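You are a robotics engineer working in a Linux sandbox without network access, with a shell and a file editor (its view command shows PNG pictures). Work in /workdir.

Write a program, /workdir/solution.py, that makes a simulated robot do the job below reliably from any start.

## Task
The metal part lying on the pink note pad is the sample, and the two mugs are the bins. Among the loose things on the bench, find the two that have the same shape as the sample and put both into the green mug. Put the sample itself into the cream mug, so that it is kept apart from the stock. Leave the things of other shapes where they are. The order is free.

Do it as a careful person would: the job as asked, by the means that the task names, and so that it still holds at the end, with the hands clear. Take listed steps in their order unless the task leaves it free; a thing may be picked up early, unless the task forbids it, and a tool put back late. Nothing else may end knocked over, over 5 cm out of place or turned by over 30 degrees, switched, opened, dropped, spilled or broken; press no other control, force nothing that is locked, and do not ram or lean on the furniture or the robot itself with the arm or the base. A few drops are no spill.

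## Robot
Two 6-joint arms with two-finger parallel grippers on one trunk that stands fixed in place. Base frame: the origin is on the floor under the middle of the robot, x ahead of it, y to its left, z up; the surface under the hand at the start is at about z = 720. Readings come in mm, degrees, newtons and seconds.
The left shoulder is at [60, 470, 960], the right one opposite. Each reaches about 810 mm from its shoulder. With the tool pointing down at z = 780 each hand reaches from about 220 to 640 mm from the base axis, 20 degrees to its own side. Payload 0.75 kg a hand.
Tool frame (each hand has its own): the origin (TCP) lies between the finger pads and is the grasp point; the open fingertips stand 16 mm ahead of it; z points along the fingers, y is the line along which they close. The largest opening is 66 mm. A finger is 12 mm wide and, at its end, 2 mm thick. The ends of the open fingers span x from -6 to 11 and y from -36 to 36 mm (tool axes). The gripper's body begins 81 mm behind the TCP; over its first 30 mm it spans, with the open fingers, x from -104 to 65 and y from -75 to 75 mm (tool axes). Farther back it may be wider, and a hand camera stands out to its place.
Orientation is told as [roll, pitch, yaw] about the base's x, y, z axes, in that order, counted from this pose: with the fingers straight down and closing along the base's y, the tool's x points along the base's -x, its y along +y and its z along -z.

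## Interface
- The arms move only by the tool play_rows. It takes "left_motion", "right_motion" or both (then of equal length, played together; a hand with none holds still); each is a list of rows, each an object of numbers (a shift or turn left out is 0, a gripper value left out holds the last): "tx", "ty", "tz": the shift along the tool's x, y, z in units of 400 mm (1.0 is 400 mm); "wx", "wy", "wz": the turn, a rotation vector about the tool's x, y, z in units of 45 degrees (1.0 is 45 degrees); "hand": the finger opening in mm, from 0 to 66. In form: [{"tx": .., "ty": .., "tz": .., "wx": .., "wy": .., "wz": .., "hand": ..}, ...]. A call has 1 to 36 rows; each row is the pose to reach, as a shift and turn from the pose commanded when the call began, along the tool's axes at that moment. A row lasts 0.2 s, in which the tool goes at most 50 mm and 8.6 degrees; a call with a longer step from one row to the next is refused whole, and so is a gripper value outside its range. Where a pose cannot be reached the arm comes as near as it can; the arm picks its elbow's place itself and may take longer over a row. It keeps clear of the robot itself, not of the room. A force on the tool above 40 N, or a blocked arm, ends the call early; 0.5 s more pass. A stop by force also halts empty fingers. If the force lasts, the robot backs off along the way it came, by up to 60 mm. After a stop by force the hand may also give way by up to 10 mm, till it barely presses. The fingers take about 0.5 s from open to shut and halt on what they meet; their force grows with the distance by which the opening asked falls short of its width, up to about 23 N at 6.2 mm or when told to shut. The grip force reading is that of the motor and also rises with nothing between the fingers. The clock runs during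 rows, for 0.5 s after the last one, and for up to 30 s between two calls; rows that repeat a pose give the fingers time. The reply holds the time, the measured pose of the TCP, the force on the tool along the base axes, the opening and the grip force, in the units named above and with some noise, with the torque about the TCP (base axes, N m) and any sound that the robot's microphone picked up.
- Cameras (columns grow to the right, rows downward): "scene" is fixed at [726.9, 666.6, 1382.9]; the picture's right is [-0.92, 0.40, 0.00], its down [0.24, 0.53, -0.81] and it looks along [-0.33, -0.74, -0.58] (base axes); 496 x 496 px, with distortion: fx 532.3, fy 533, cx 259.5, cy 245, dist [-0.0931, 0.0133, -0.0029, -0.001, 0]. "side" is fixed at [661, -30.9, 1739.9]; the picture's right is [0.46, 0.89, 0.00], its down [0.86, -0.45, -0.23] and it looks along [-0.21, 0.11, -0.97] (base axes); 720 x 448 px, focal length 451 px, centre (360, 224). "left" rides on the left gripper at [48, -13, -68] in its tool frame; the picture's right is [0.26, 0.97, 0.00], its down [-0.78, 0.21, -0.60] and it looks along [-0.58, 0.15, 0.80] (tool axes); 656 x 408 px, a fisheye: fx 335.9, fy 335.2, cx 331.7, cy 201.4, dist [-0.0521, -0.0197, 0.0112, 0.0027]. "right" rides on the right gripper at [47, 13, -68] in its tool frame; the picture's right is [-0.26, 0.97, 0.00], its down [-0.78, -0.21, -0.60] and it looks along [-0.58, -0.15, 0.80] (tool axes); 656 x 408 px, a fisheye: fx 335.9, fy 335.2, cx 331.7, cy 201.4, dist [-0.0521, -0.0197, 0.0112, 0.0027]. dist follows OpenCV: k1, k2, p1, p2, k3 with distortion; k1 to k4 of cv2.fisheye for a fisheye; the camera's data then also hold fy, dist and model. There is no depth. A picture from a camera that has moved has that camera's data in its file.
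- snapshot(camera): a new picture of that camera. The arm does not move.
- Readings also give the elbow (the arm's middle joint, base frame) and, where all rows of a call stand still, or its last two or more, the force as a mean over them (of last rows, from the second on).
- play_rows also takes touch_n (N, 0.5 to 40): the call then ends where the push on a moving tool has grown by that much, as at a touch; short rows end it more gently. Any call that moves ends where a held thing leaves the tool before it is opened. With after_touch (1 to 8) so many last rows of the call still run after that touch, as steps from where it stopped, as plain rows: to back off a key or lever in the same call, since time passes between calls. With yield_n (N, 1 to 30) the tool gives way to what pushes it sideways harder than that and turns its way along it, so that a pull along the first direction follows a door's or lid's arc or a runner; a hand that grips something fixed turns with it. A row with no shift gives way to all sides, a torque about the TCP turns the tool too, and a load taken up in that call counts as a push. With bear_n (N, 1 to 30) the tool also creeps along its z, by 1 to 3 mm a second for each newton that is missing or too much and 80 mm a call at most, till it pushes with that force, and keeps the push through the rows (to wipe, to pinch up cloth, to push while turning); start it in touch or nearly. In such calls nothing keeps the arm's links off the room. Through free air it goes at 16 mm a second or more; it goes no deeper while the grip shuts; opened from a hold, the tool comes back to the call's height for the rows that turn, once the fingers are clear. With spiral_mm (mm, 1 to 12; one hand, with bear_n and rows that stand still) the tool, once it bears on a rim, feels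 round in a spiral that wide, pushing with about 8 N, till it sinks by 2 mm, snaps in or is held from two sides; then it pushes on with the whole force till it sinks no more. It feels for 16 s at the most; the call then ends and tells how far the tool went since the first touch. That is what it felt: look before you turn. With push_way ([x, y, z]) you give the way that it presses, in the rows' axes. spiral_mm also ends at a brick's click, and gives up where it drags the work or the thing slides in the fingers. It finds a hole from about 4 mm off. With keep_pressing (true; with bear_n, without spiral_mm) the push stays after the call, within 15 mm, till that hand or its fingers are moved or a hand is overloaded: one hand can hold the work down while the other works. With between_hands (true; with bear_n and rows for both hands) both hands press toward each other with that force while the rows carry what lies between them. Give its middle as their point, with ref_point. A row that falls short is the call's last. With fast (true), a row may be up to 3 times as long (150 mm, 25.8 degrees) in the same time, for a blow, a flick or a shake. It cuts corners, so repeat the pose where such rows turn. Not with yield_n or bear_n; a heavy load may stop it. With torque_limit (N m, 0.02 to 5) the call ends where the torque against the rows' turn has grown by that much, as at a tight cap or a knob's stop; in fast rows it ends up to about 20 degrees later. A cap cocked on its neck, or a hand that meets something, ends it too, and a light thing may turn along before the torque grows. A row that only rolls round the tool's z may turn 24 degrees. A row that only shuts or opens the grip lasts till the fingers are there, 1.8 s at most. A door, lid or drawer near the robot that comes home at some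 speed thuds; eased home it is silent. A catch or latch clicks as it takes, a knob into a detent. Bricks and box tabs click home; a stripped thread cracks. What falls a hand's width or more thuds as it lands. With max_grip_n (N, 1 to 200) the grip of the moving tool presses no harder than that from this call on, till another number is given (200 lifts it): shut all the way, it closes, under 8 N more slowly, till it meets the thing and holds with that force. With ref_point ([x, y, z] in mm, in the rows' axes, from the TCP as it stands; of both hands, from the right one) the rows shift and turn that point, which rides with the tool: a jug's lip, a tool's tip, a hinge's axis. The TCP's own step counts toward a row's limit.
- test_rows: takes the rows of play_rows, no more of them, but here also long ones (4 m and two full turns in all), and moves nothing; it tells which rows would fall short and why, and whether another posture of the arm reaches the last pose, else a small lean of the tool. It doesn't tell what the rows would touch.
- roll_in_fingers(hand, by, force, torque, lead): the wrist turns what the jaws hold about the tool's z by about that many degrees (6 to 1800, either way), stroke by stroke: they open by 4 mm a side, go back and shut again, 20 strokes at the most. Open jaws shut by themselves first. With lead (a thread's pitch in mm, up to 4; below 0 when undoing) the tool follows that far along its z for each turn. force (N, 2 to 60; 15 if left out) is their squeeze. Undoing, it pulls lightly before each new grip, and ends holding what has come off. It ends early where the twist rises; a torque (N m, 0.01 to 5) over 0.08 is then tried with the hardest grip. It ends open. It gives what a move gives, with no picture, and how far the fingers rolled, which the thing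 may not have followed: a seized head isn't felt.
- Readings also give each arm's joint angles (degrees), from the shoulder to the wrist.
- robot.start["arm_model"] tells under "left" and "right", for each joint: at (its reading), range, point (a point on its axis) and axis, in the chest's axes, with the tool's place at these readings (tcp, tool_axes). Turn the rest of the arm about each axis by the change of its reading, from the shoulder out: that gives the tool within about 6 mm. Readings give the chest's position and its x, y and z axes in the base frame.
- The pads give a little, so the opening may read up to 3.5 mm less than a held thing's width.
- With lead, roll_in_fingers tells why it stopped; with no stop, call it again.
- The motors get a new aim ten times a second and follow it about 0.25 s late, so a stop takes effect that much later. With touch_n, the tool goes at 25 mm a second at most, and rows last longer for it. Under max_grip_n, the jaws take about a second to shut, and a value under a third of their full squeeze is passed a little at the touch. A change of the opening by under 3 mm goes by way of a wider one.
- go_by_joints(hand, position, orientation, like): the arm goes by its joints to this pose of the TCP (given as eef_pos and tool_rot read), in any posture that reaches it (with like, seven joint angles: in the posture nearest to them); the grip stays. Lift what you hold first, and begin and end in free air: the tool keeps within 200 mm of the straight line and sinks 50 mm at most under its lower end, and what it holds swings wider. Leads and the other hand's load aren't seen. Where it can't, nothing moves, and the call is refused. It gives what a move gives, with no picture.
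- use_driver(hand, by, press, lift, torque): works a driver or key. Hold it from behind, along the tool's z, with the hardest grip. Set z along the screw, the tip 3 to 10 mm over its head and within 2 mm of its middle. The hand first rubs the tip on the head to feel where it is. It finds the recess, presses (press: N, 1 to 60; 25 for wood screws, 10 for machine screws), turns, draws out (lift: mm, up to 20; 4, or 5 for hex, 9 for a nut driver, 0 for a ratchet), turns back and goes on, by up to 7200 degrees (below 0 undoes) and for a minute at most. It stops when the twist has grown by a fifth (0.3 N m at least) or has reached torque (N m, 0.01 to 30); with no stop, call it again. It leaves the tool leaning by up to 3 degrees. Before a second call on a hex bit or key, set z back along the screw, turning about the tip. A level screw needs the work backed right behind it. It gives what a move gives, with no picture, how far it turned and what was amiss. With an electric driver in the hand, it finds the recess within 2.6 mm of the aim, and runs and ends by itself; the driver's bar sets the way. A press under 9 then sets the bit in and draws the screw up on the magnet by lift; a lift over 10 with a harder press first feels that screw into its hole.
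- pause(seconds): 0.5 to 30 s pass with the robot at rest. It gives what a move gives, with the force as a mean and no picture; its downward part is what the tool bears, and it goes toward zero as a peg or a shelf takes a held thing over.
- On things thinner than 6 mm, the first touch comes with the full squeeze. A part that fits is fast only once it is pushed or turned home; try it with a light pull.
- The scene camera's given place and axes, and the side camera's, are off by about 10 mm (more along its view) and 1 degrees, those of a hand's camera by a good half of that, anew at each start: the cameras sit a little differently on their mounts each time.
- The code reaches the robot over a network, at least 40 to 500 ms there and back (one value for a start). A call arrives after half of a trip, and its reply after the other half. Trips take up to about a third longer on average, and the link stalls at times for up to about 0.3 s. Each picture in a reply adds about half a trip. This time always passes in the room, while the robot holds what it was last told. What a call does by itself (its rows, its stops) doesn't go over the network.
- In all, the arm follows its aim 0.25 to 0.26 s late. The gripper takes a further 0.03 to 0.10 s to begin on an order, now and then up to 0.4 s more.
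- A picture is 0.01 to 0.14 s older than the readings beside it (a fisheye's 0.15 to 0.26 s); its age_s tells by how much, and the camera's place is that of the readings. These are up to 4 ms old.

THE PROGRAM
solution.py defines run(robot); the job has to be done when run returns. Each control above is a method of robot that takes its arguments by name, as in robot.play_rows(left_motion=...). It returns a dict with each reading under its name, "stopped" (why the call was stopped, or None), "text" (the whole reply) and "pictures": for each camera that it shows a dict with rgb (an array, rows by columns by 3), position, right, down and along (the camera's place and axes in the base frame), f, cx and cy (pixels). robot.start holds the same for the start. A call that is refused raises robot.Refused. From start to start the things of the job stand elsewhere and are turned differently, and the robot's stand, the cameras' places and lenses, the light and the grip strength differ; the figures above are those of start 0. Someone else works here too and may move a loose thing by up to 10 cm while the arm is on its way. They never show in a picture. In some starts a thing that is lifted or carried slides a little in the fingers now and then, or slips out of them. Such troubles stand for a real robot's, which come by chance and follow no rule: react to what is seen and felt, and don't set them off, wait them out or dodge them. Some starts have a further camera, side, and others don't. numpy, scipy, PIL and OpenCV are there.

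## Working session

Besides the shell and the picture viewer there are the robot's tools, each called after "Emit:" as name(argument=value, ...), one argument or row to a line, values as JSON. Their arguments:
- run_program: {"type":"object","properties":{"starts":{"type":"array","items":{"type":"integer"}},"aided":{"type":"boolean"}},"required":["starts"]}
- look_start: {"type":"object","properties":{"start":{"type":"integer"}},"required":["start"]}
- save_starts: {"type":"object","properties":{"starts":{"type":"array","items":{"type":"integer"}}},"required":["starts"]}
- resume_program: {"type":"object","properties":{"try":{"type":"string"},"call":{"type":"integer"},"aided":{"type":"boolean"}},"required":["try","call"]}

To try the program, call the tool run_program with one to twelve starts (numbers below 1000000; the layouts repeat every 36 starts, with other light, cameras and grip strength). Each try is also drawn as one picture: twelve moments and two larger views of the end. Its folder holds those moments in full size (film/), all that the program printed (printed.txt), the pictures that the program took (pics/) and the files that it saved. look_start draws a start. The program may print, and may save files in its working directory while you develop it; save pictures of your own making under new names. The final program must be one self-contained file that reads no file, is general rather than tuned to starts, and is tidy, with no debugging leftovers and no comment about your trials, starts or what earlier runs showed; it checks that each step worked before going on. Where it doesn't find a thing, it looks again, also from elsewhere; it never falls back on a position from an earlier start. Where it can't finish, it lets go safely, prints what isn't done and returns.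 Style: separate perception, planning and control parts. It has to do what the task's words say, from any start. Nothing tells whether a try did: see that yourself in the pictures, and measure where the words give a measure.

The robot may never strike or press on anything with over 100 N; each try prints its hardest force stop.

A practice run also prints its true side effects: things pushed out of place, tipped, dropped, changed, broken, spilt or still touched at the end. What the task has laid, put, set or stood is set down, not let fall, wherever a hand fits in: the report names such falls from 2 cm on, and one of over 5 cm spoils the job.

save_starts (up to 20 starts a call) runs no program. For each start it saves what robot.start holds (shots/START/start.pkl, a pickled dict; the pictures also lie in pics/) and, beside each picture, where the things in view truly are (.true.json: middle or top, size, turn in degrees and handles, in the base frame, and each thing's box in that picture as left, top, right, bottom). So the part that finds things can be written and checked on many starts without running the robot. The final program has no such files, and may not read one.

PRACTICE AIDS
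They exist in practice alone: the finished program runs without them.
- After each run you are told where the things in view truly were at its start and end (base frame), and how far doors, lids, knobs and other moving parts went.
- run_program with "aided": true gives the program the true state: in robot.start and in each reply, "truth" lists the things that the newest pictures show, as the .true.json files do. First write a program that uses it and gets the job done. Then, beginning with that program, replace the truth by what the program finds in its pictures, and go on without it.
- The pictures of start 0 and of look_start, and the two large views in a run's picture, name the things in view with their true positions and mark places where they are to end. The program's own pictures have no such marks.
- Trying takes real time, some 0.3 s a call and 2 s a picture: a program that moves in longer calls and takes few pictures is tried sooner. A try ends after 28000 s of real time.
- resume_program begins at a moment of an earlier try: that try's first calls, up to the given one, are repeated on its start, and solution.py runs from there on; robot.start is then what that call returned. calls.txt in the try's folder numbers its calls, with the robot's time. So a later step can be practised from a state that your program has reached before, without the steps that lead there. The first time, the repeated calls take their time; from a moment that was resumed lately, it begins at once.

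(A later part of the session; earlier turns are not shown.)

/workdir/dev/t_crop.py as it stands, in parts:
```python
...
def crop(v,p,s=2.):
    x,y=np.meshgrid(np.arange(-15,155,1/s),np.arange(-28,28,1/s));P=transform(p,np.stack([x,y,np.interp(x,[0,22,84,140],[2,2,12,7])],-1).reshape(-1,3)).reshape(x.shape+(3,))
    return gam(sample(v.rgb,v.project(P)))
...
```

View /workdir/runs/040_start1042/film.png

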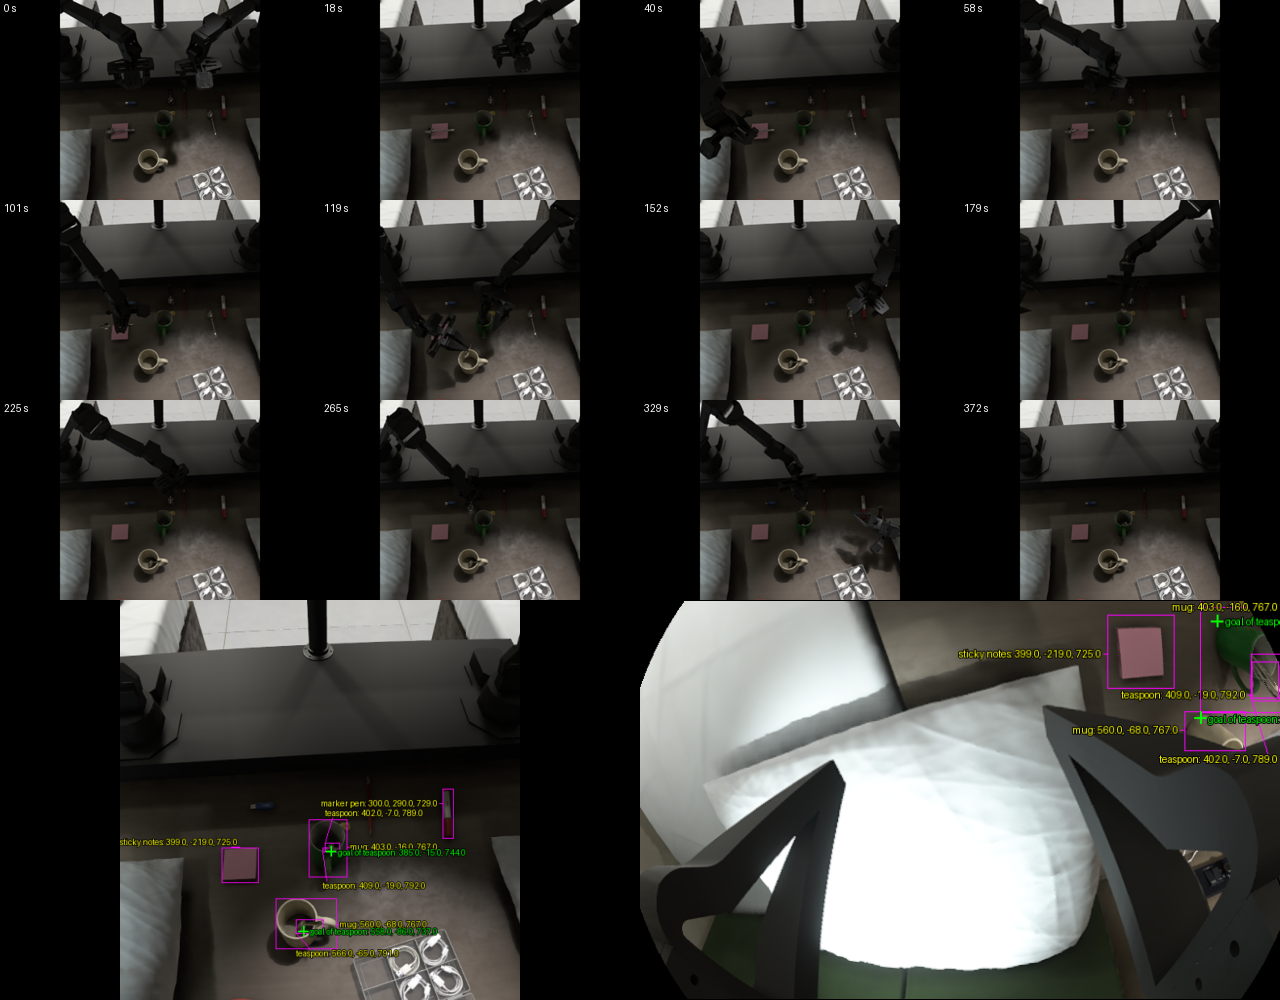

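```bash
cd /workdir; cat dev/sol_peek.py; ls runs/040_start1042/pics | tr '\n' ' '; ls runs/040_start1042/film; cat src/d_plan.py
```

```text
import pickle
def run(robot):
    s=robot.start
    print({k:v for k,v in s.items() if k.startswith('left_') and 'torque' not in k or k=='stopped'})
    for c in ('scene','side','left','right'):
        try: robot.snapshot(camera=c)
        except Exception as e: pass
000_left.json 000_left.png 000_right.json 000_right.png 000_scene.json 000_scene.png 000_side.json 000_side.png 004_left.json 004_left.png 008_left.json 008_left.png 011_left.json 011_left.png 015_left.json 015_left.png 018_left.json 018_left.png 022_left.json 022_left.png 027_left.json 027_left.png 030_left.json 030_left.png 034_left.json 034_left.png 040_right.json 040_right.png 043_right.json 043_right.png 047_right.json 047_right.png 050_right.json 050_right.png 054_right.json 054_right.png 057_right.json 057_right.png 062_right.json 062_right.png 065_right.json 065_right.png 069_right.json 069_right.png 073_right.json 073_right.png 076_right.json 076_right.png 081_right.json 081_right.png 099_left.json 099_left.png 102_left.json 102_left.png 107_left.json 107_left.png 118_right.json 118_right.png 122_right.json 122_right.png 125_right.json 125_right.png 131_left.json 131_left.png 135_left.json 135_left.png 140_left.json 140_left.png 156_right.json 156_right.png 159_right.json 159_right.png 164_right.json 164_right.png 175_right.json 175_right.png 180_right.json 180_right.png 184_right.json 184_right.png 187_right.json 187_right.png 191_right.json 191_right.png 195_right.json 195_right.png 202_right.json 202_right.png 205_right.json 205_right.png 208_right.json 208_right.png 212_right.json 212_right.png 216_right.json 216_right.png 250_right.json 250_right.png 253_right.json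 253_right.png 259_right.json 259_right.png 273_left.json 273_left.png 276_left.json 276_left.png 280_left.json 280_left.png 291_right.json 291_right.png 295_right.json 295_right.png 300_right.json 300_right.png 00_0s.png
01_18s.png
02_40s.png
03_58s.png
04_101s.png
05_119s.png
06_152s.png
07_179s.png
08_225s.png
09_265s.png
10_329s.png
11_372s.png
# ======================================================================================
# Planning
# ======================================================================================

FINGERTIP = shift(1.0, 0.0, 16.2)
# Spheres (x, y, z, radius) that cover a finger, the gripper's body and a spoon, each in its own frame.
FINGER_SPHERES = np.array([[3, 1.5, 12, 4], [1, 4, 0, 9], [0, 8, -15, 14], [-1, 13, -35, 21], [2, 19, -58, 26]], float)
BODY_SPHERES = np.array([[-1, -53, -93, 27], [-1, 53, -93, 27], [0, 0, -110, 38], [0, 0, -155, 38],
                         [0, 0, -200, 42], [-83, 0, -112, 32], [-45, 0, -118, 30], [48, 0, -84, 23]], float)
SPOON_SPHERES = np.array([[x, 0, spoon_height(x), 5] for x in range(4, 100, 11)] + [[110, 0, 8, 13], [127, 0, 8, 13]])
GRASP_OPENING = 22.0
OVER_MUG = shift(z=110)
STAGING_COST, DRAGGING_COST = 4.0, 28.0


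def hand_spheres(opening):
    finger = FINGER_SPHERES + [0, opening / 2, 0, 0]
    return np.vstack([finger, finger * [1, -1, 1, 1], BODY_SPHERES])


def carried(pose, spheres):
    return np.c_[transform(pose, spheres[:, :3]), spheres[:, 3]]


def forearm_points(model, joints):
    elbow, wrist, _ = model.frames(joints)
    return np.linspace(place(elbow), place(wrist), 5, endpoint=False, axis=-2)


def arm_spheres(model, joints, margin=12):
    """Spheres round an arm's hand and forearm, in the base frame."""
    forearm = np.c_[forearm_points(model, joints), np.full(5, 45)]
    return np.vstack([carried(model.true_pose(joints), hand_spheres(FULL_OPENING)), forearm]) + [0, 0, 0, margin]


def platform_distance(points):
    return length(np.maximum(np.maximum(PLATFORM[0] - points, points - PLATFORM[1]), 0))


class Room:
    """Distances from the things that a hand must not run into."""

    def __init__(self, bench, mugs, spheres=()):
        self.bench, self.mugs = bench, list(mugs)
        handles = [carried(spoon, SPOON_SPHERES[:4]) for mug in self.mugs for spoon in mug.spoons]
        self.spheres = np.vstack([np.zeros((0, 4)), *handles, *spheres])

    def gaps(self, centres, radii, entered=None):
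        """Free space round each set of spheres; the entered mug counts as hollow."""
        gap = platform_distance(centres)
        for mug in self.mugs:
            offset = centres - mug.rim
            out, up = length(offset[..., :2]) - MUG_RADIUS, np.maximum(offset[..., 2], 0)
            gap = np.minimum(gap, np.hypot(np.maximum(abs(out + 2) - 2 if mug is entered else out, 0), up))
            ear = offset @ turn("z", mug.ear)[:3, :3] - [45, 0, -40]
            gap = np.minimum(gap, np.hypot(np.maximum(length(ear[..., ::2]) - 26, 0), ear[..., 1]) - 8)
        for *centre, radius in self.spheres:
            gap = np.minimum(gap, length(centres - centre) - radius)
        return (gap - radii).min(-1)

    def sweep_gaps(self, centres, radii):
        """Free space between each set of spheres and the mugs' ears, whichever way these may point."""
        offsets = centres[..., None, :] - np.reshape([mug.rim for mug in self.mugs], (-1, 3))
        gaps = np.hypot(length(offsets[..., :2]) - 45, offsets[..., 2] + 40) - 26
        return (gaps.min(-1, initial=np.inf) - radii).min(-1)

    def headroom(self, centres, radii):
        """Free space between each set of spheres and what lies on the bench."""
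        ground = self.bench.height_at(centres) if self.bench else BENCH_Z + MUG_HEIGHT
        return (centres[..., 2] - radii - ground).min(-1)

    def overhang(self, centres, radii):
        """How far each set of spheres reaches under the platform, or into the sweep of a mug's ear."""
        depths = [PLATFORM[1][0] + 10 - centres[..., 0]]
        depths += [2 * MUG_RADIUS - length((centres - mug.rim)[..., :2]) for mug in self.mugs]
        return np.maximum(np.array(depths) + radii, 0).max(-1).sum(0)

    def drop_risk(self, spoons):
        """How apt a spoon is to do harm if it falls from each of these poses; a tilted one skids toward its handle."""
        bowl, back = place(spoons @ SPOON_BOWL), -unit(spoons[..., :3, 0] * [1, 1, 0])
        height = abs(bowl[..., 2:] - BENCH_Z)
        skid = 0.8 * height * np.clip(-3 * spoons[..., 2, :1], 0, 1)
        points = np.linspace(bowl - 20 * back, bowl + (116 + skid) * back, 8, axis=-2)
        scatter = 6 + 0.15 * height
        return (np.exp(-self.bench.roller_clearance_at(points) / scatter).max(-1)
                + 0.25 * np.exp(-self.bench.clearance_at(points) / scatter).mean(-1))

    def crowding(self, tools):
        """A cost for fingers that would come down on or next to other things."""
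        points = transform(tools, np.array([[2, y, z] for y, z in ((-13, 14), (13, 14), (-22, -4), (22, -4))]))
        return 10 * np.clip(1 - self.bench.clearance_at(points).min(-1) / 16, 0, 1) ** 2

    def hand_gap(self, tool, opening, entered=None):
        spheres = hand_spheres(opening)
        return np.minimum(self.gaps(transform(tool, spheres[:, :3]), spheres[:, 3], entered),
                          self.headroom(transform(tool, BODY_SPHERES[:, :3]), BODY_SPHERES[:, 3]))


def all_holds():
    """Ways to hold a spoon by its handle: tool poses in the spoon's frame, and the costs of their slants."""
    along, tilt, roll, flip = combinations([40, 47, 55, 65, 76], np.arange(-40, 36, 5),
                                           [0, -6, 6, -12, 12, -20, 20, -30, 30], [0, 180])
    raised = GRASP_OPENING / 2 * np.sin(np.radians(abs(roll)))
    tools = (shift(along, 0, raised) @ turn("x", roll) @ turn("y", -tilt) @ turn("x", 180) @ turn("z", flip)
             @ inverse(FINGERTIP))
    deep = spoon_height(along) - raised > 4.2
    return tools[deep], ((roll / 4.5) ** 2 + flip / 90 + ((tilt - 5) / 14) ** 2)[deep]


HOLDS, SLANT_COSTS = all_holds()


def hold_costs(failed=()):
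    """The cost of each hold; those like the ones that have failed cost more."""
    along = place(HOLDS @ FINGERTIP)[:, 0]
    costs = SLANT_COSTS + abs(along - 47) / 6
    for hold in failed:
        unlike = abs(along - place(hold @ FINGERTIP)[0]) / 12 + length(turn_vector(inverse(hold) @ HOLDS)) / 25
        costs = costs + 1.5 * np.exp(-unlike)
    return costs


def footing(spoon):
    """The level frame, on its ground, of a lying spoon."""
    x, y, z = middle(spoon)
    return shift(x, y, max(z - 7, BENCH_Z)) @ turn("z", bearing_of(spoon[:3, 0])) @ shift(-SPOON_LENGTH / 2)


def approach(tool):
    """The pose from which a hand goes down to the bench, and to which it comes back."""
    return shift(z=20) @ tool @ shift(z=-28)


def way_out(room, spoon, margin):
    """The level shift that takes a spoon from under the platform and the mugs' ears; None if it lies clear."""
    offsets = np.vstack([circle(radius, 24) for radius in (20, 40, 60, 85, 115)])
    ways = transform(spoon, SPOON_SPHERES[:, :3]) + np.linspace(0, offsets, 8)[:, :, None]
    covered = room.overhang(ways, SPOON_SPHERES[:, 3] + margin)
    if not covered[0].any():
        return None
    brushed = np.maximum(SPOON_SPHERES[:, 3] + 15 - room.bench.clearance_at(ways), 0).max(-1)
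    costs = length(offsets) / 10 + covered[-1] + 2 * covered.max(0) + 8 * brushed.mean(0)
    return shift(*offsets[costs.argmin()])


def lift_off(room, spoon):
    """The shifts that lift a spoon."""
    out = way_out(room, spoon, 0)
    return [shift(z=55)] if out is None else [shift(z=10), shift(z=22) @ out, shift(z=55) @ out]


def shortfall(value, least, ample):
    """A cost that is nought from an ample value on and endless below the least."""
    return np.where(value >= least, 4 * np.clip((ample - value) / (ample - least), 0, 1) ** 2, np.inf)


def posture_cost(model, tools, bend=1):
    """How ill an arm suits these tool poses: near a limit, or with the wrist nearly straight."""
    joints = model.joints_for(tools, bend)
    return shortfall(model.slack(joints), 3, 15) + shortfall(abs(joints[..., 4]), 12, 30)


def guarded_gap(model, tools, opening):
    """The hand's distance from the platform by the robot's own readings, which its guard goes by."""
    spheres = hand_spheres(opening)
    centres = transform(model.forward(model.joints_for(tools)), spheres[:, :3])
    return (platform_distance(centres) - spheres[:, 3]).min(-1)


def grasp_costs(model, room, tools, shifts=(), opening=GRASP_OPENING):
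    """Costs of taking these tool poses at the bench, and of the shifted poses that lead to and from them."""
    costs = posture_cost(model, tools)
    able = np.isfinite(costs)
    if able.any():
        poses = np.array([tools[able], approach(tools[able])] + [lift @ tools[able] for lift in shifts])
        costs[able] += (posture_cost(model, poses[1:]).max(0) + room.crowding(tools[able])
                        + shortfall(room.hand_gap(poses, opening).min(0), 5, 25)
                        + shortfall(guarded_gap(model, shift(z=-5) @ tools[able], opening), 8, 12))
    return costs


@dataclass(eq=False)
class Insertion:
    """The tool pose at which a spoon is let go in a mug, and the bend of the wrist that reaches it."""
    cost: float
    tool: np.ndarray
    bend: int


def plan_insertion(model, room, mug, hold, joints=None):
    """The best way to stand the held spoon in a mug, side-on to the other arm; with joints, one near that posture."""
    heading, lean, drop = combinations(np.arange(0, 360, 10), [0, 8, 15, 21, -8, -15, -21], [6, 12, 18, 32])
    floor = mug.rim - [0, 0, MUG_HEIGHT - MUG_FLOOR]
    for spoon in mug.spoons[:1]:
        floor = floor + 7 * unit(spoon[:3, 0] * [1, 1, 0]) + [0, 0, 6]
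    tools = (shift(*floor) @ turn("z", heading) @ shift(z=drop + 38 * np.cos(np.radians(lean)))
             @ turn("y", 90 - lean) @ shift(38 - SPOON_LENGTH, 0, -8)
             @ (hold if hold[2, 2] < 0 else TURNED_OVER @ hold))
    from_watcher = unit((mug.rim - model.shoulder * [1, -1, 1]) * [1, 1, 0])
    common = ((lean / 20) ** 2 + (drop / 14) ** 2 + (np.degrees(np.arccos(-tools[:, 2, 2])) / 70) ** 2
              + 4 * (tools[:, :3, 2] @ from_watcher) ** 4)
    best = Insertion(np.inf, tools[0], 1)
    for bend in (1, -1):
        costs = common + posture_cost(model, tools, bend) + (bend < 0)
        able, costs = tools[np.isfinite(costs)], costs[np.isfinite(costs)]
        if not len(able):
            continue
        descent = shift(z=np.array([[0], [30]])) @ able
        costs += (posture_cost(model, OVER_MUG @ able, bend)
                  + shortfall(room.hand_gap(descent, GRASP_OPENING, mug).min(0), 3, 14))
        if joints is not None:
            costs += np.nan_to_num(abs(model.joints_for(OVER_MUG @ able, bend) - joints).max(-1)) / 60
        if costs.min() < best.cost:
            best = Insertion(costs.min(), able[costs.argmin()], bend)
    return best


def plan_sway(model, room, joints, hold, camera):
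    """A tool pose near the present one that swings the hanging spoon clear of its own outline in a camera."""
    tool = model.true_pose(joints)
    below = place(tool @ inverse(hold) @ shift(SPOON_LENGTH + 110))
    pivot = shift(*below) @ turn("z", bearing_of(place(camera) - below))
    tools = pivot @ turn("x", [-7, 7]) @ inverse(pivot) @ tool
    slack = model.slack(model.joints_for(tools, 1 if joints[4] >= 0 else -1))
    return tools[np.minimum(3 * slack, room.hand_gap(tools, GRASP_OPENING)).argmax()]


@dataclass(eq=False)
class Transfer:
    """One move of a spoon: into the mug, or carried or dragged to a spot from which that is easier."""
    cost: float = np.inf
    side: str = ""
    hold: np.ndarray = None
    spot: np.ndarray = None
    dragged: bool = False

    def or_cheaper(self, other, surcharge):
        return replace(other, cost=other.cost + surcharge) if other.cost + surcharge < self.cost else self


def pick_costs(model, room, spoon, failed):
    return hold_costs(failed) + grasp_costs(model, room, footing(spoon) @ HOLDS, lift_off(room, spoon))


def plan_direct(picks, room, mug):
    best = Transfer()
    for model, costs in picks.items():
        for index in np.argsort(costs)[:40]:
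            if costs[index] + 1 >= best.cost:
                break
            cost = costs[index] + plan_insertion(model, room, mug, HOLDS[index]).cost
            if cost < best.cost:
                best = Transfer(cost, model.side, HOLDS[index])
    return best


def plan_staging(picks, room, mug, spoon, free_space):
    """The best way to lay a spoon on a bare spot from which one of the arms can take it to the mug."""
    x, y, heading = combinations(np.arange(280, 561, 20), np.arange(-300, 301, 20), np.arange(0, 360, 20))
    spots = shift(x, y, BENCH_Z) @ turn("z", heading) @ shift(x=-SPOON_LENGTH / 2)
    centres = transform(spots, SPOON_SPHERES[:, :3])
    costs = (shortfall(free_space(centres).min(-1), 22, 70) + shortfall(room.gaps(centres, 0), 30, 60)
             + length(centres.mean(1) - middle(spoon)) / 150)
    spots, costs = spots[np.isfinite(costs)], costs[np.isfinite(costs)]
    onward, plain = np.full(len(spots), np.inf), hold_costs()
    for model, index in itertools.product(picks, np.flatnonzero(plain <= 0.7)):
        insertion = plan_insertion(model, room, mug, HOLDS[index]).cost
        if np.isfinite(insertion):
            onward = np.minimum(onward, insertion + plain[index] + grasp_costs(model, room, spots @ HOLDS[index]))
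    costs += onward
    order = np.argsort(costs)[:min(1200, np.isfinite(costs).sum())]
    spots, costs, best = spots[order], costs[order], Transfer()
    for model, pick in picks.items() if len(spots) else ():
        for index in np.argsort(pick)[:30]:
            if pick[index] + costs[0] >= best.cost:
                break
            totals = pick[index] + costs + grasp_costs(model, room, spots @ HOLDS[index])
            if totals.min() < best.cost:
                best = Transfer(totals.min(), model.side, HOLDS[index], spots[totals.argmin()])
    return best


def plan_drag(model, room, spoon, failed):
    """The best way to draw a spoon out into the open with a fingertip on one of its ends."""
    out = way_out(room, spoon, 30)
    if out is None:
        return Transfer()
    end, bearing, lean, spin = combinations((0, 1), range(0, 360, 20), (5, 20, 30, 38, 45, 52), range(0, 360, 30))
    behind = -5 * unit(place(out)) @ spoon[:3, 1]
    contacts = transform(spoon, np.array([[20, behind, 1.5], [116, 0, 1.5]]))
    tools = (shift(*contacts[end].T) @ turn("z", bearing) @ turn("y", lean) @ FINGERS_DOWN @ turn("z", spin)
             @ inverse(FINGERTIP))
    holds = inverse(footing(spoon)) @ tools
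    costs = (grasp_costs(model, room, tools, [out, shift(z=45) @ out], 0) + (lean / 25) ** 2
             - (contacts[end] - middle(spoon)) @ unit(place(out)) / 10 + 5 * (end == 0))
    for hold in failed:
        costs += 4 * np.exp(-length(place(holds) - place(hold)) / 30)
    return Transfer(costs.min(), model.side, holds[costs.argmin()], out @ footing(spoon), dragged=True)


def plan_transfer(models, room, spoon, mug, free_space, failed):
    picks = {model: pick_costs(model, room, spoon, failed) for model in models}
    best = plan_direct(picks, room, mug)
    if best.cost > STAGING_COST + 3:
        best = best.or_cheaper(plan_staging(picks, room, mug, spoon, free_space), STAGING_COST)
    if best.cost > DRAGGING_COST:
        for model in models:
            best = best.or_cheaper(plan_drag(model, room, spoon, failed), DRAGGING_COST)
    return best


def plan_lay_back(model, room, origin, hold, free_space):
    """The tool pose that lays a held spoon down again: where it came from or, if that is blocked, close by."""
    offsets = np.vstack([[0, 0, 0]] + [circle(radius, 12) for radius in (40, 80, 120, 160)])
    tools = shift(*offsets.T) @ origin
    centres = transform(tools @ inverse(hold), SPOON_SPHERES[:, :3])
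    costs = length(offsets) / 4 + grasp_costs(model, room, tools) + shortfall(room.gaps(centres, 0), 10, 30)
    costs[1:] += shortfall(free_space(centres[1:]).min(-1), 15, 50)
    return tools[costs.argmin()]


def stays_clear(model, room, spheres, ends, postures):
    """Whether each posture keeps clear of the room; near the ends of a way it may come as close as they do."""
    joints = np.vstack([ends, postures.reshape(-1, 6)])
    centres = transform(model.true_pose(joints), spheres[:, :3])
    gaps = np.array([measure(centres, spheres[:, 3]) for measure in (room.gaps, room.sweep_gaps, room.headroom)]
                    + [room.gaps(forearm_points(model, joints), 45)])
    needed = [np.minimum(gaps[:, [end]], 15) - 4 + length(centres - centres[end]).min(-1) / 8 for end in (0, 1)]
    return np.all(gaps >= np.minimum(np.minimum(*needed), 22), 0)[2:].reshape(postures.shape[:-1])


def waypoints(model, start, goal, hold):
    """Postures that a way may pass through: above and beside its ends, and raised ones between them."""
    def near(joints, offsets, headings=(0,)):
        tool = model.true_pose(joints)
        pivot = shift(*place(tool) if hold is None else middle(tool @ inverse(hold)))
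        tools = shift(*np.transpose(offsets))[:, None] @ pivot @ turn("z", headings) @ inverse(pivot) @ tool
        return model.joints_for(tools.reshape(-1, 4, 4), 1 if joints[4] >= 0 else -1)

    above = [(0, 0, 60), (0, 0, 130), *circle(60, 4) + [0, 0, 60], *circle(240, 8) + [0, 0, 40]]
    beside = np.vstack([[0, 0, 0], circle(70, 8), circle(140, 8), circle(220, 12)]) + [0, 0, 5]
    stops = [near(start, above), near(start, beside, (0,) if hold is None else range(0, 360, 40)),
             near(goal, above), near(goal, beside[:17], (0,) if hold is None else (-50, 0, 50))]
    stops += [np.linspace(start, goal, 5) + [0, -rise, fold, 0, 0, 0]
              for rise, fold in ((8, 0), (16, 0), (28, 0), (30, 25))]
    return np.vstack([stop[(model.slack(stop) > 1) & (model.fold(stop) > 50)] for stop in stops])


def leg_costs(model, room, firsts, lasts, hold):
    """The cost of each move between two postures: its length, and the harm that a held spoon could do by a fall."""
    poses = model.true_pose(np.linspace(firsts, lasts, 9)) @ (np.eye(4) if hold is None else inverse(hold))
    steps = length(np.diff(transform(poses, SPOON_SPHERES[::5, :3]), axis=0)).mean(-1)
    risks = np.zeros(poses.shape[:2]) if hold is None else room.drop_risk(poses)
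    return 60 + (steps * (1 + 30 * (risks[:-1] + risks[1:]))).sum(0)


def plan_route(model, room, start, goal, opening, hold=None):
    """The postures of the cheapest free way from one to another, or None. Moves are checked once they are chosen."""
    def clear(postures):
        return stays_clear(model, room, spheres, [start, goal], postures)

    spheres = hand_spheres(opening)
    if hold is not None:
        spheres = np.vstack([spheres, carried(inverse(hold), SPOON_SPHERES)])
    if (hold is None or abs(goal - start).max() < 15) and clear(np.linspace(start, goal, 25)).all():
        return [goal]
    stops = waypoints(model, start, goal, hold)
    stops = np.vstack([goal, start, stops[clear(stops)]])
    first, last = np.triu_indices(len(stops), 1)
    costs = np.zeros((len(stops), len(stops)))
    costs[first, last] = costs[last, first] = leg_costs(model, room, stops[first], stops[last], hold)
    for _ in range(600):
        distances, onward = dijkstra(costs, indices=0, return_predecessors=True)
        if np.isinf(distances[1]):
            break
        way = [1]
        while way[-1]:
            way.append(onward[way[-1]])
        first, last = np.array(way[:-1]), np.array(way[1:])
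        blocked = ~clear(np.linspace(stops[first], stops[last], 25)).all(0)
        if not blocked.any():
            return list(stops[last])
        costs[first[blocked], last[blocked]] = costs[last[blocked], first[blocked]] = np.inf
    return None


def aimed_tools(model, target, distance, bearing, elevation, spin):
    """Tool poses that have the target in the free part of the hand camera's picture."""
    gaze = shift(*place(model.mount)) @ turn("y", -21)
    return (shift(*target) @ turn("z", bearing) @ turn("y", 90 + elevation) @ turn("z", spin)
            @ shift(z=-distance) @ inverse(gaze))


def plan_look(sight, room, points, preference, elevations=(45, 58, 72, 88)):
    """A posture from which a hand's camera sees the points; the preference prices each direction and posture."""
    model, target = sight.model, points.mean(0)
    distance, bearing, elevation, spin = combinations((230, 290, 360, 440, 530), np.arange(0, 360, 20), elevations,
                                                      np.arange(0, 360, 30))
    tools = aimed_tools(model, target, distance, bearing, elevation, spin)
    cameras, joints = tools @ model.mount, np.nan_to_num(model.joints_for(tools))
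    costs = (posture_cost(model, tools) + shortfall(model.fold(joints), 20, 55) + distance / 70
             + shortfall(place(tools)[:, 2] - BENCH_Z, 100, 140) + preference(unit(place(cameras) - target), joints))
    best = np.argsort(costs)[:500]
    tools, cameras, joints, costs = tools[best], cameras[best], joints[best], costs[best]
    framed = sample(cv2.erode(sight.free, np.ones((31, 31))), sight.lens.project(transform(inverse(cameras), points)))
    rays = np.linspace(points, place(cameras)[:, None], 12, endpoint=False, axis=-2)[..., 1:, :]
    costs += (12 * (1 - framed * (room.gaps(rays, 0) > 3)).mean(-1)
              + shortfall(room.hand_gap(tools, FULL_OPENING), 25, 55)
              + shortfall(room.gaps(forearm_points(model, joints), 45), 25, 40))
    return joints[costs.argmin()] if np.isfinite(costs.min()) else None


# Where the left camera looks first (x, y, distance, bearing, elevation, spin); the right one mirrors it.
SURVEY = np.array([(450, 380, 370, 80, 90, 30), (560, 130, 380, -35, 70, -90), (480, 220, 330, 110, 85, 65),
                   (640, 80, 350, -45, 60, -25), (520, 20, 380, -70, 60, -90), (300, 60, 360, -10, 75, -20),
                   (270, 290, 360, -160, 90, -45), (420, 60, 350, 170, 88, -25), (270, 100, 340, -170, 68, -20)])


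def survey_postures(model, repeat):
    """Postures that look over the whole bench, a little different ones each time."""
    mirror = np.array([1, model.outward, 1, model.outward, 1, model.outward])
    change = [(0, 0, 0, 0, 0, 0), (-20, 35, 0, 0, 0, 20), (10, 45, -15, 0, 0, -20)][repeat % 3]
    postures = [model.joints_for(aimed_tools(model, (x, y, BENCH_Z), *aim))
                for x, y, *aim in (SURVEY + change) * mirror]
    return [joints for joints in postures if model.slack(joints) > 0]


def rest_posture(model):
    return model.joints_for(shift(330, model.shoulder[1], 1080) @ FINGERS_DOWN)
```

```bash
cd /workdir; cat > dev/sol_peek.py <<'EOF'
def run(robot):
    s=robot.start
    print({k:v for k,v in s.items() if k.startswith('right_') or k in ('stopped','text')})
    for c in ('scene','side','right'):
        try: robot.snapshot(camera=c)
        except Exception as e: pass
EOF
cp dev/sol_peek.py solution.py
```

```text
(no output)
```

Emit:
resume_program(
  try="040_start1042",
  call=200,
)

```text
start 1042: the program ran to its end; ended at 276 s after 3 calls; force stops 0; side effects: teaspoon is still touched; picture: runs/041_start1042/film.png
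truly, at the start (base frame, mm): teaspoon middle [386.0, 218.0, 727.0], turned -176.0 degrees; mug middle [403.0, -16.0, 767.0], turned -3.0 degrees; teaspoon middle [203.0, 31.0, 727.0], turned 0.0 degrees; teaspoon middle [395.0, -220.0, 736.0], turned -90.0 degrees; mug middle [560.0, -68.0, 767.0], turned 85.0 degrees; pencil middle [260.0, 100.0, 724.0], turned -5.0 degrees; usb stick middle [245.0, -170.0, 724.0], turned -90.0 degrees; room key middle [315.0, 20.0, 721.0], turned -90.0 degrees; sticky notes middle [395.0, -220.0, 725.0], turned -90.0 degrees; marker pen middle [300.0, 290.0, 729.0], turned -10.0 degrees; front left coiled white cable wide plug middle [606.0, 189.0, 735.0], turned 36.0 degrees; coiled ivory cable small plug middle [618.0, 104.0, 732.0], turned -163.0 degrees; coiled ivory cable middle [637.0, 126.0, 727.0]; front left coiled white cable middle [626.0, 188.0, 727.0]; front left coiled white cable small plug middle [630.0, 211.0, 734.0], turned 56.0 degrees; coiled ivory cable wide plug middle [658.0, 121.0, 735.0], turned -150.0 degrees
truly, at the end (base frame, mm): teaspoon middle [409.0, -19.0, 792.0], turned 171.0 degrees; mug middle [403.0, -16.0, 767.0], turned -3.0 degrees; teaspoon middle [275.0, -302.0, 733.0], turned 139.0 degrees; teaspoon middle [566.0, -65.0, 791.0], turned -114.0 degrees; mug middle [560.0, -68.0, 767.0], turned 85.0 degrees; sticky notes middle [399.0, -219.0, 725.0], turned -91.0 degrees; usb stick middle [245.0, -170.0, 724.0], turned -90.0 degrees; room key middle [315.0, 20.0, 721.0], turned -90.0 degrees; marker pen middle [300.0, 290.0, 729.0], turned -10.0 degrees; pencil middle [260.0, 100.0, 724.0], turned -5.0 degrees
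truly, parts that move: right lamp switch turns from -7 (shut) to 7 (open) degrees: 7 at the start, 7 to 7 on the way, 7 at the end; left lamp switch turns from -7 (shut) to 7 (open) degrees: -7 at the start, -7 to -7 on the way, -7 at the end
{'stopped': None, 'text': "time_s: 275.8\nleft_eef_pos: [328.1, 464.9, 1081.2]\nleft_tool_rot: [-2.5, -0.8, -1.0]\nleft_force: [1.7, 0.5, 0.4]\nleft_wrist_torque: [0.04, 0.02, 0.04]\nleft_gripper_width: 66.1\nleft_gripper_force: 0.1\nleft_joint angles: [-0.8, -17.6, 0.0, 104.4, 2.6, 92.5, -1.7]\nleft_elbow: [26.3, 470.1, 1263.9]\nright_eef_pos: [290.5, -327.7, 745.6]\nright_tool_rot: [1.1, -25.1, -51.9]\nright_force: [-4.8, -7.0, 6.9]\nright_wrist_torque: [-0.34, -0.04, -0.15]\nright_gripper_width: 5.9\nright_gripper_force: 32.6\nright_joint angles: [49.7, 23.7, 0.0, 137.7, -49.9, 33.1, 147.1]\nright_elbow: [173.0, -337.0, 1211.0]\nright joints allow a turn about the tool's z of: [20.0, -180.0]\nchest position: [-0.0, -0.0, 959.9]\nchest axes: [[1.0, 0.0, 0.0], [0.0, 1.0, 0.0], [0.0, 0.0, 1.0]]", 'right_eef_pos': [290.5, -327.7, 745.6], 'right_tool_rot': [1.1, -25.1, -51.9], 'right_force': [-4.8, -7.0, 6.9], 'right_wrist_torque': [-0.34, -0.04, -0.15], 'right_gripper_width': 5.9, 'right_gripper_force': 32.6, 'right_joint angles': [49.7, 23.7, 0.0, 137.7, -49.9, 33.1, 147.1], 'right_elbow': [173.0, -337.0, 1211.0]}
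```

Emit:
resume_program(
  try="040_start1042",
  call=201,
)

```text
start 1042: the program ran to its end; ended at 278 s after 3 calls; force stops 1, the hardest at 40 N; side effects: teaspoon is still touched; picture: runs/042_start1042/film.png
truly, at the start (base frame, mm): teaspoon middle [386.0, 218.0, 727.0], turned -176.0 degrees; mug middle [403.0, -16.0, 767.0], turned -3.0 degrees; teaspoon middle [203.0, 31.0, 727.0], turned 0.0 degrees; teaspoon middle [395.0, -220.0, 736.0], turned -90.0 degrees; mug middle [560.0, -68.0, 767.0], turned 85.0 degrees; pencil middle [260.0, 100.0, 724.0], turned -5.0 degrees; usb stick middle [245.0, -170.0, 724.0], turned -90.0 degrees; room key middle [315.0, 20.0, 721.0], turned -90.0 degrees; sticky notes middle [395.0, -220.0, 725.0], turned -90.0 degrees; marker pen middle [300.0, 290.0, 729.0], turned -10.0 degrees; front left coiled white cable wide plug middle [606.0, 189.0, 735.0], turned 36.0 degrees; coiled ivory cable small plug middle [618.0, 104.0, 732.0], turned -163.0 degrees; coiled ivory cable middle [637.0, 126.0, 727.0]; front left coiled white cable middle [626.0, 188.0, 727.0]; front left coiled white cable small plug middle [630.0, 211.0, 734.0], turned 56.0 degrees; coiled ivory cable wide plug middle [658.0, 121.0, 735.0], turned -150.0 degrees
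truly, at the end (base frame, mm): teaspoon middle [409.0, -19.0, 792.0], turned 171.0 degrees; mug middle [403.0, -16.0, 767.0], turned -3.0 degrees; teaspoon middle [275.0, -302.0, 727.0], turned 139.0 degrees; teaspoon middle [566.0, -65.0, 791.0], turned -114.0 degrees; mug middle [560.0, -68.0, 767.0], turned 85.0 degrees; sticky notes middle [399.0, -219.0, 725.0], turned -91.0 degrees; usb stick middle [245.0, -170.0, 724.0], turned -90.0 degrees; room key middle [315.0, 20.0, 721.0], turned -90.0 degrees; marker pen middle [300.0, 290.0, 729.0], turned -10.0 degrees; pencil middle [260.0, 100.0, 724.0], turned -5.0 degrees
{'stopped': 'stopped in row 7 (right hand): the force on the tool passed its limit at 40 N (the readings are from after the stop); the commanded pose is now the measured one', 'text': "time_s: 277.9\nleft_eef_pos: [328.1, 464.9, 1081.3]\nleft_tool_rot: [-2.5, -0.8, -1.0]\nleft_force: [3.3, 0.5, 3.5]\nleft_wrist_torque: [0.03, 0.31, 0.03]\nleft_gripper_width: 66.1\nleft_gripper_force: 0.1\nleft_joint angles: [-0.8, -17.6, 0.0, 104.4, 2.6, 92.5, -1.7]\nleft_elbow: [26.3, 470.1, 1263.9]\nright_eef_pos: [291.2, -328.0, 739.2]\nright_tool_rot: [1.6, -25.6, -52.4]\nright_force: [0.2, 2.3, 3.5]\nright_wrist_torque: [0.27, 0.1, 0.06]\nright_gripper_width: 5.9\nright_gripper_force: 32.6\nright_joint angles: [49.9, 25.2, 0.0, 137.6, -52.5, 32.6, 150.4]\nright_elbow: [177.0, -331.0, 1206.0]\nright joints allow a turn about the tool's z of: [20.0, -180.0]\nchest position: [-0.1, 0.1, 959.9]\nchest axes: [[1.0, 0.0, 0.0002], [0.0, 1.0, -0.0001], [-0.0002, 0.0001, 1.0]]\nstops so far: 1, the hardest at 40 N\nstopped in row 7 (right hand): the force on the tool passed its limit at 40 N (the readings are from after the stop); the commanded pose is now the measured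 one", 'right_eef_pos': [291.2, -328.0, 739.2], 'right_tool_rot': [1.6, -25.6, -52.4], 'right_force': [0.2, 2.3, 3.5], 'right_wrist_torque': [0.27, 0.1, 0.06], 'right_gripper_width': 5.9, 'right_gripper_force': 32.6, 'right_joint angles': [49.9, 25.2, 0.0, 137.6, -52.5, 32.6, 150.4], 'right_elbow': [177.0, -331.0, 1206.0]}
```

```bash
cd /workdir; cp dev/sol_v4.py solution.py; md5sum solution.py; ls runs | tail -3; ls runs/04[12]*/pics
```

```text
211ced6ff3fbcafb21458003ee890288  solution.py
040_start1043
041_start1042
042_start1042
runs/041_start1042/pics:
233_scene.json
233_scene.png
234_side.json
234_side.png
235_right.json
235_right.png

runs/042_start1042/pics:
235_scene.json
235_scene.png
236_side.json
236_side.png
237_right.json
237_right.png
```

```bash
cd /workdir; python3 -c "
from PIL import Image
import numpy as np
d='runs/042_start1042/pics/'
ims=[Image.open(d+n).convert('RGB') for n in ('235_scene.png','236_side.png','237_right.png')]
ims=[Image.fromarray((255*(np.array(i)/255.)**0.55).astype('uint8')) for i in ims]
W=Image.new('RGB',(1376,992))
W.paste(ims[0].resize((656,656)).crop((0,0,656,580)),(0,0)); W.paste(ims[1],(656,0)); W.paste(ims[2],(656,500))
W.save('dev/peek1042.png')
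"
```

```text
(no output)
```

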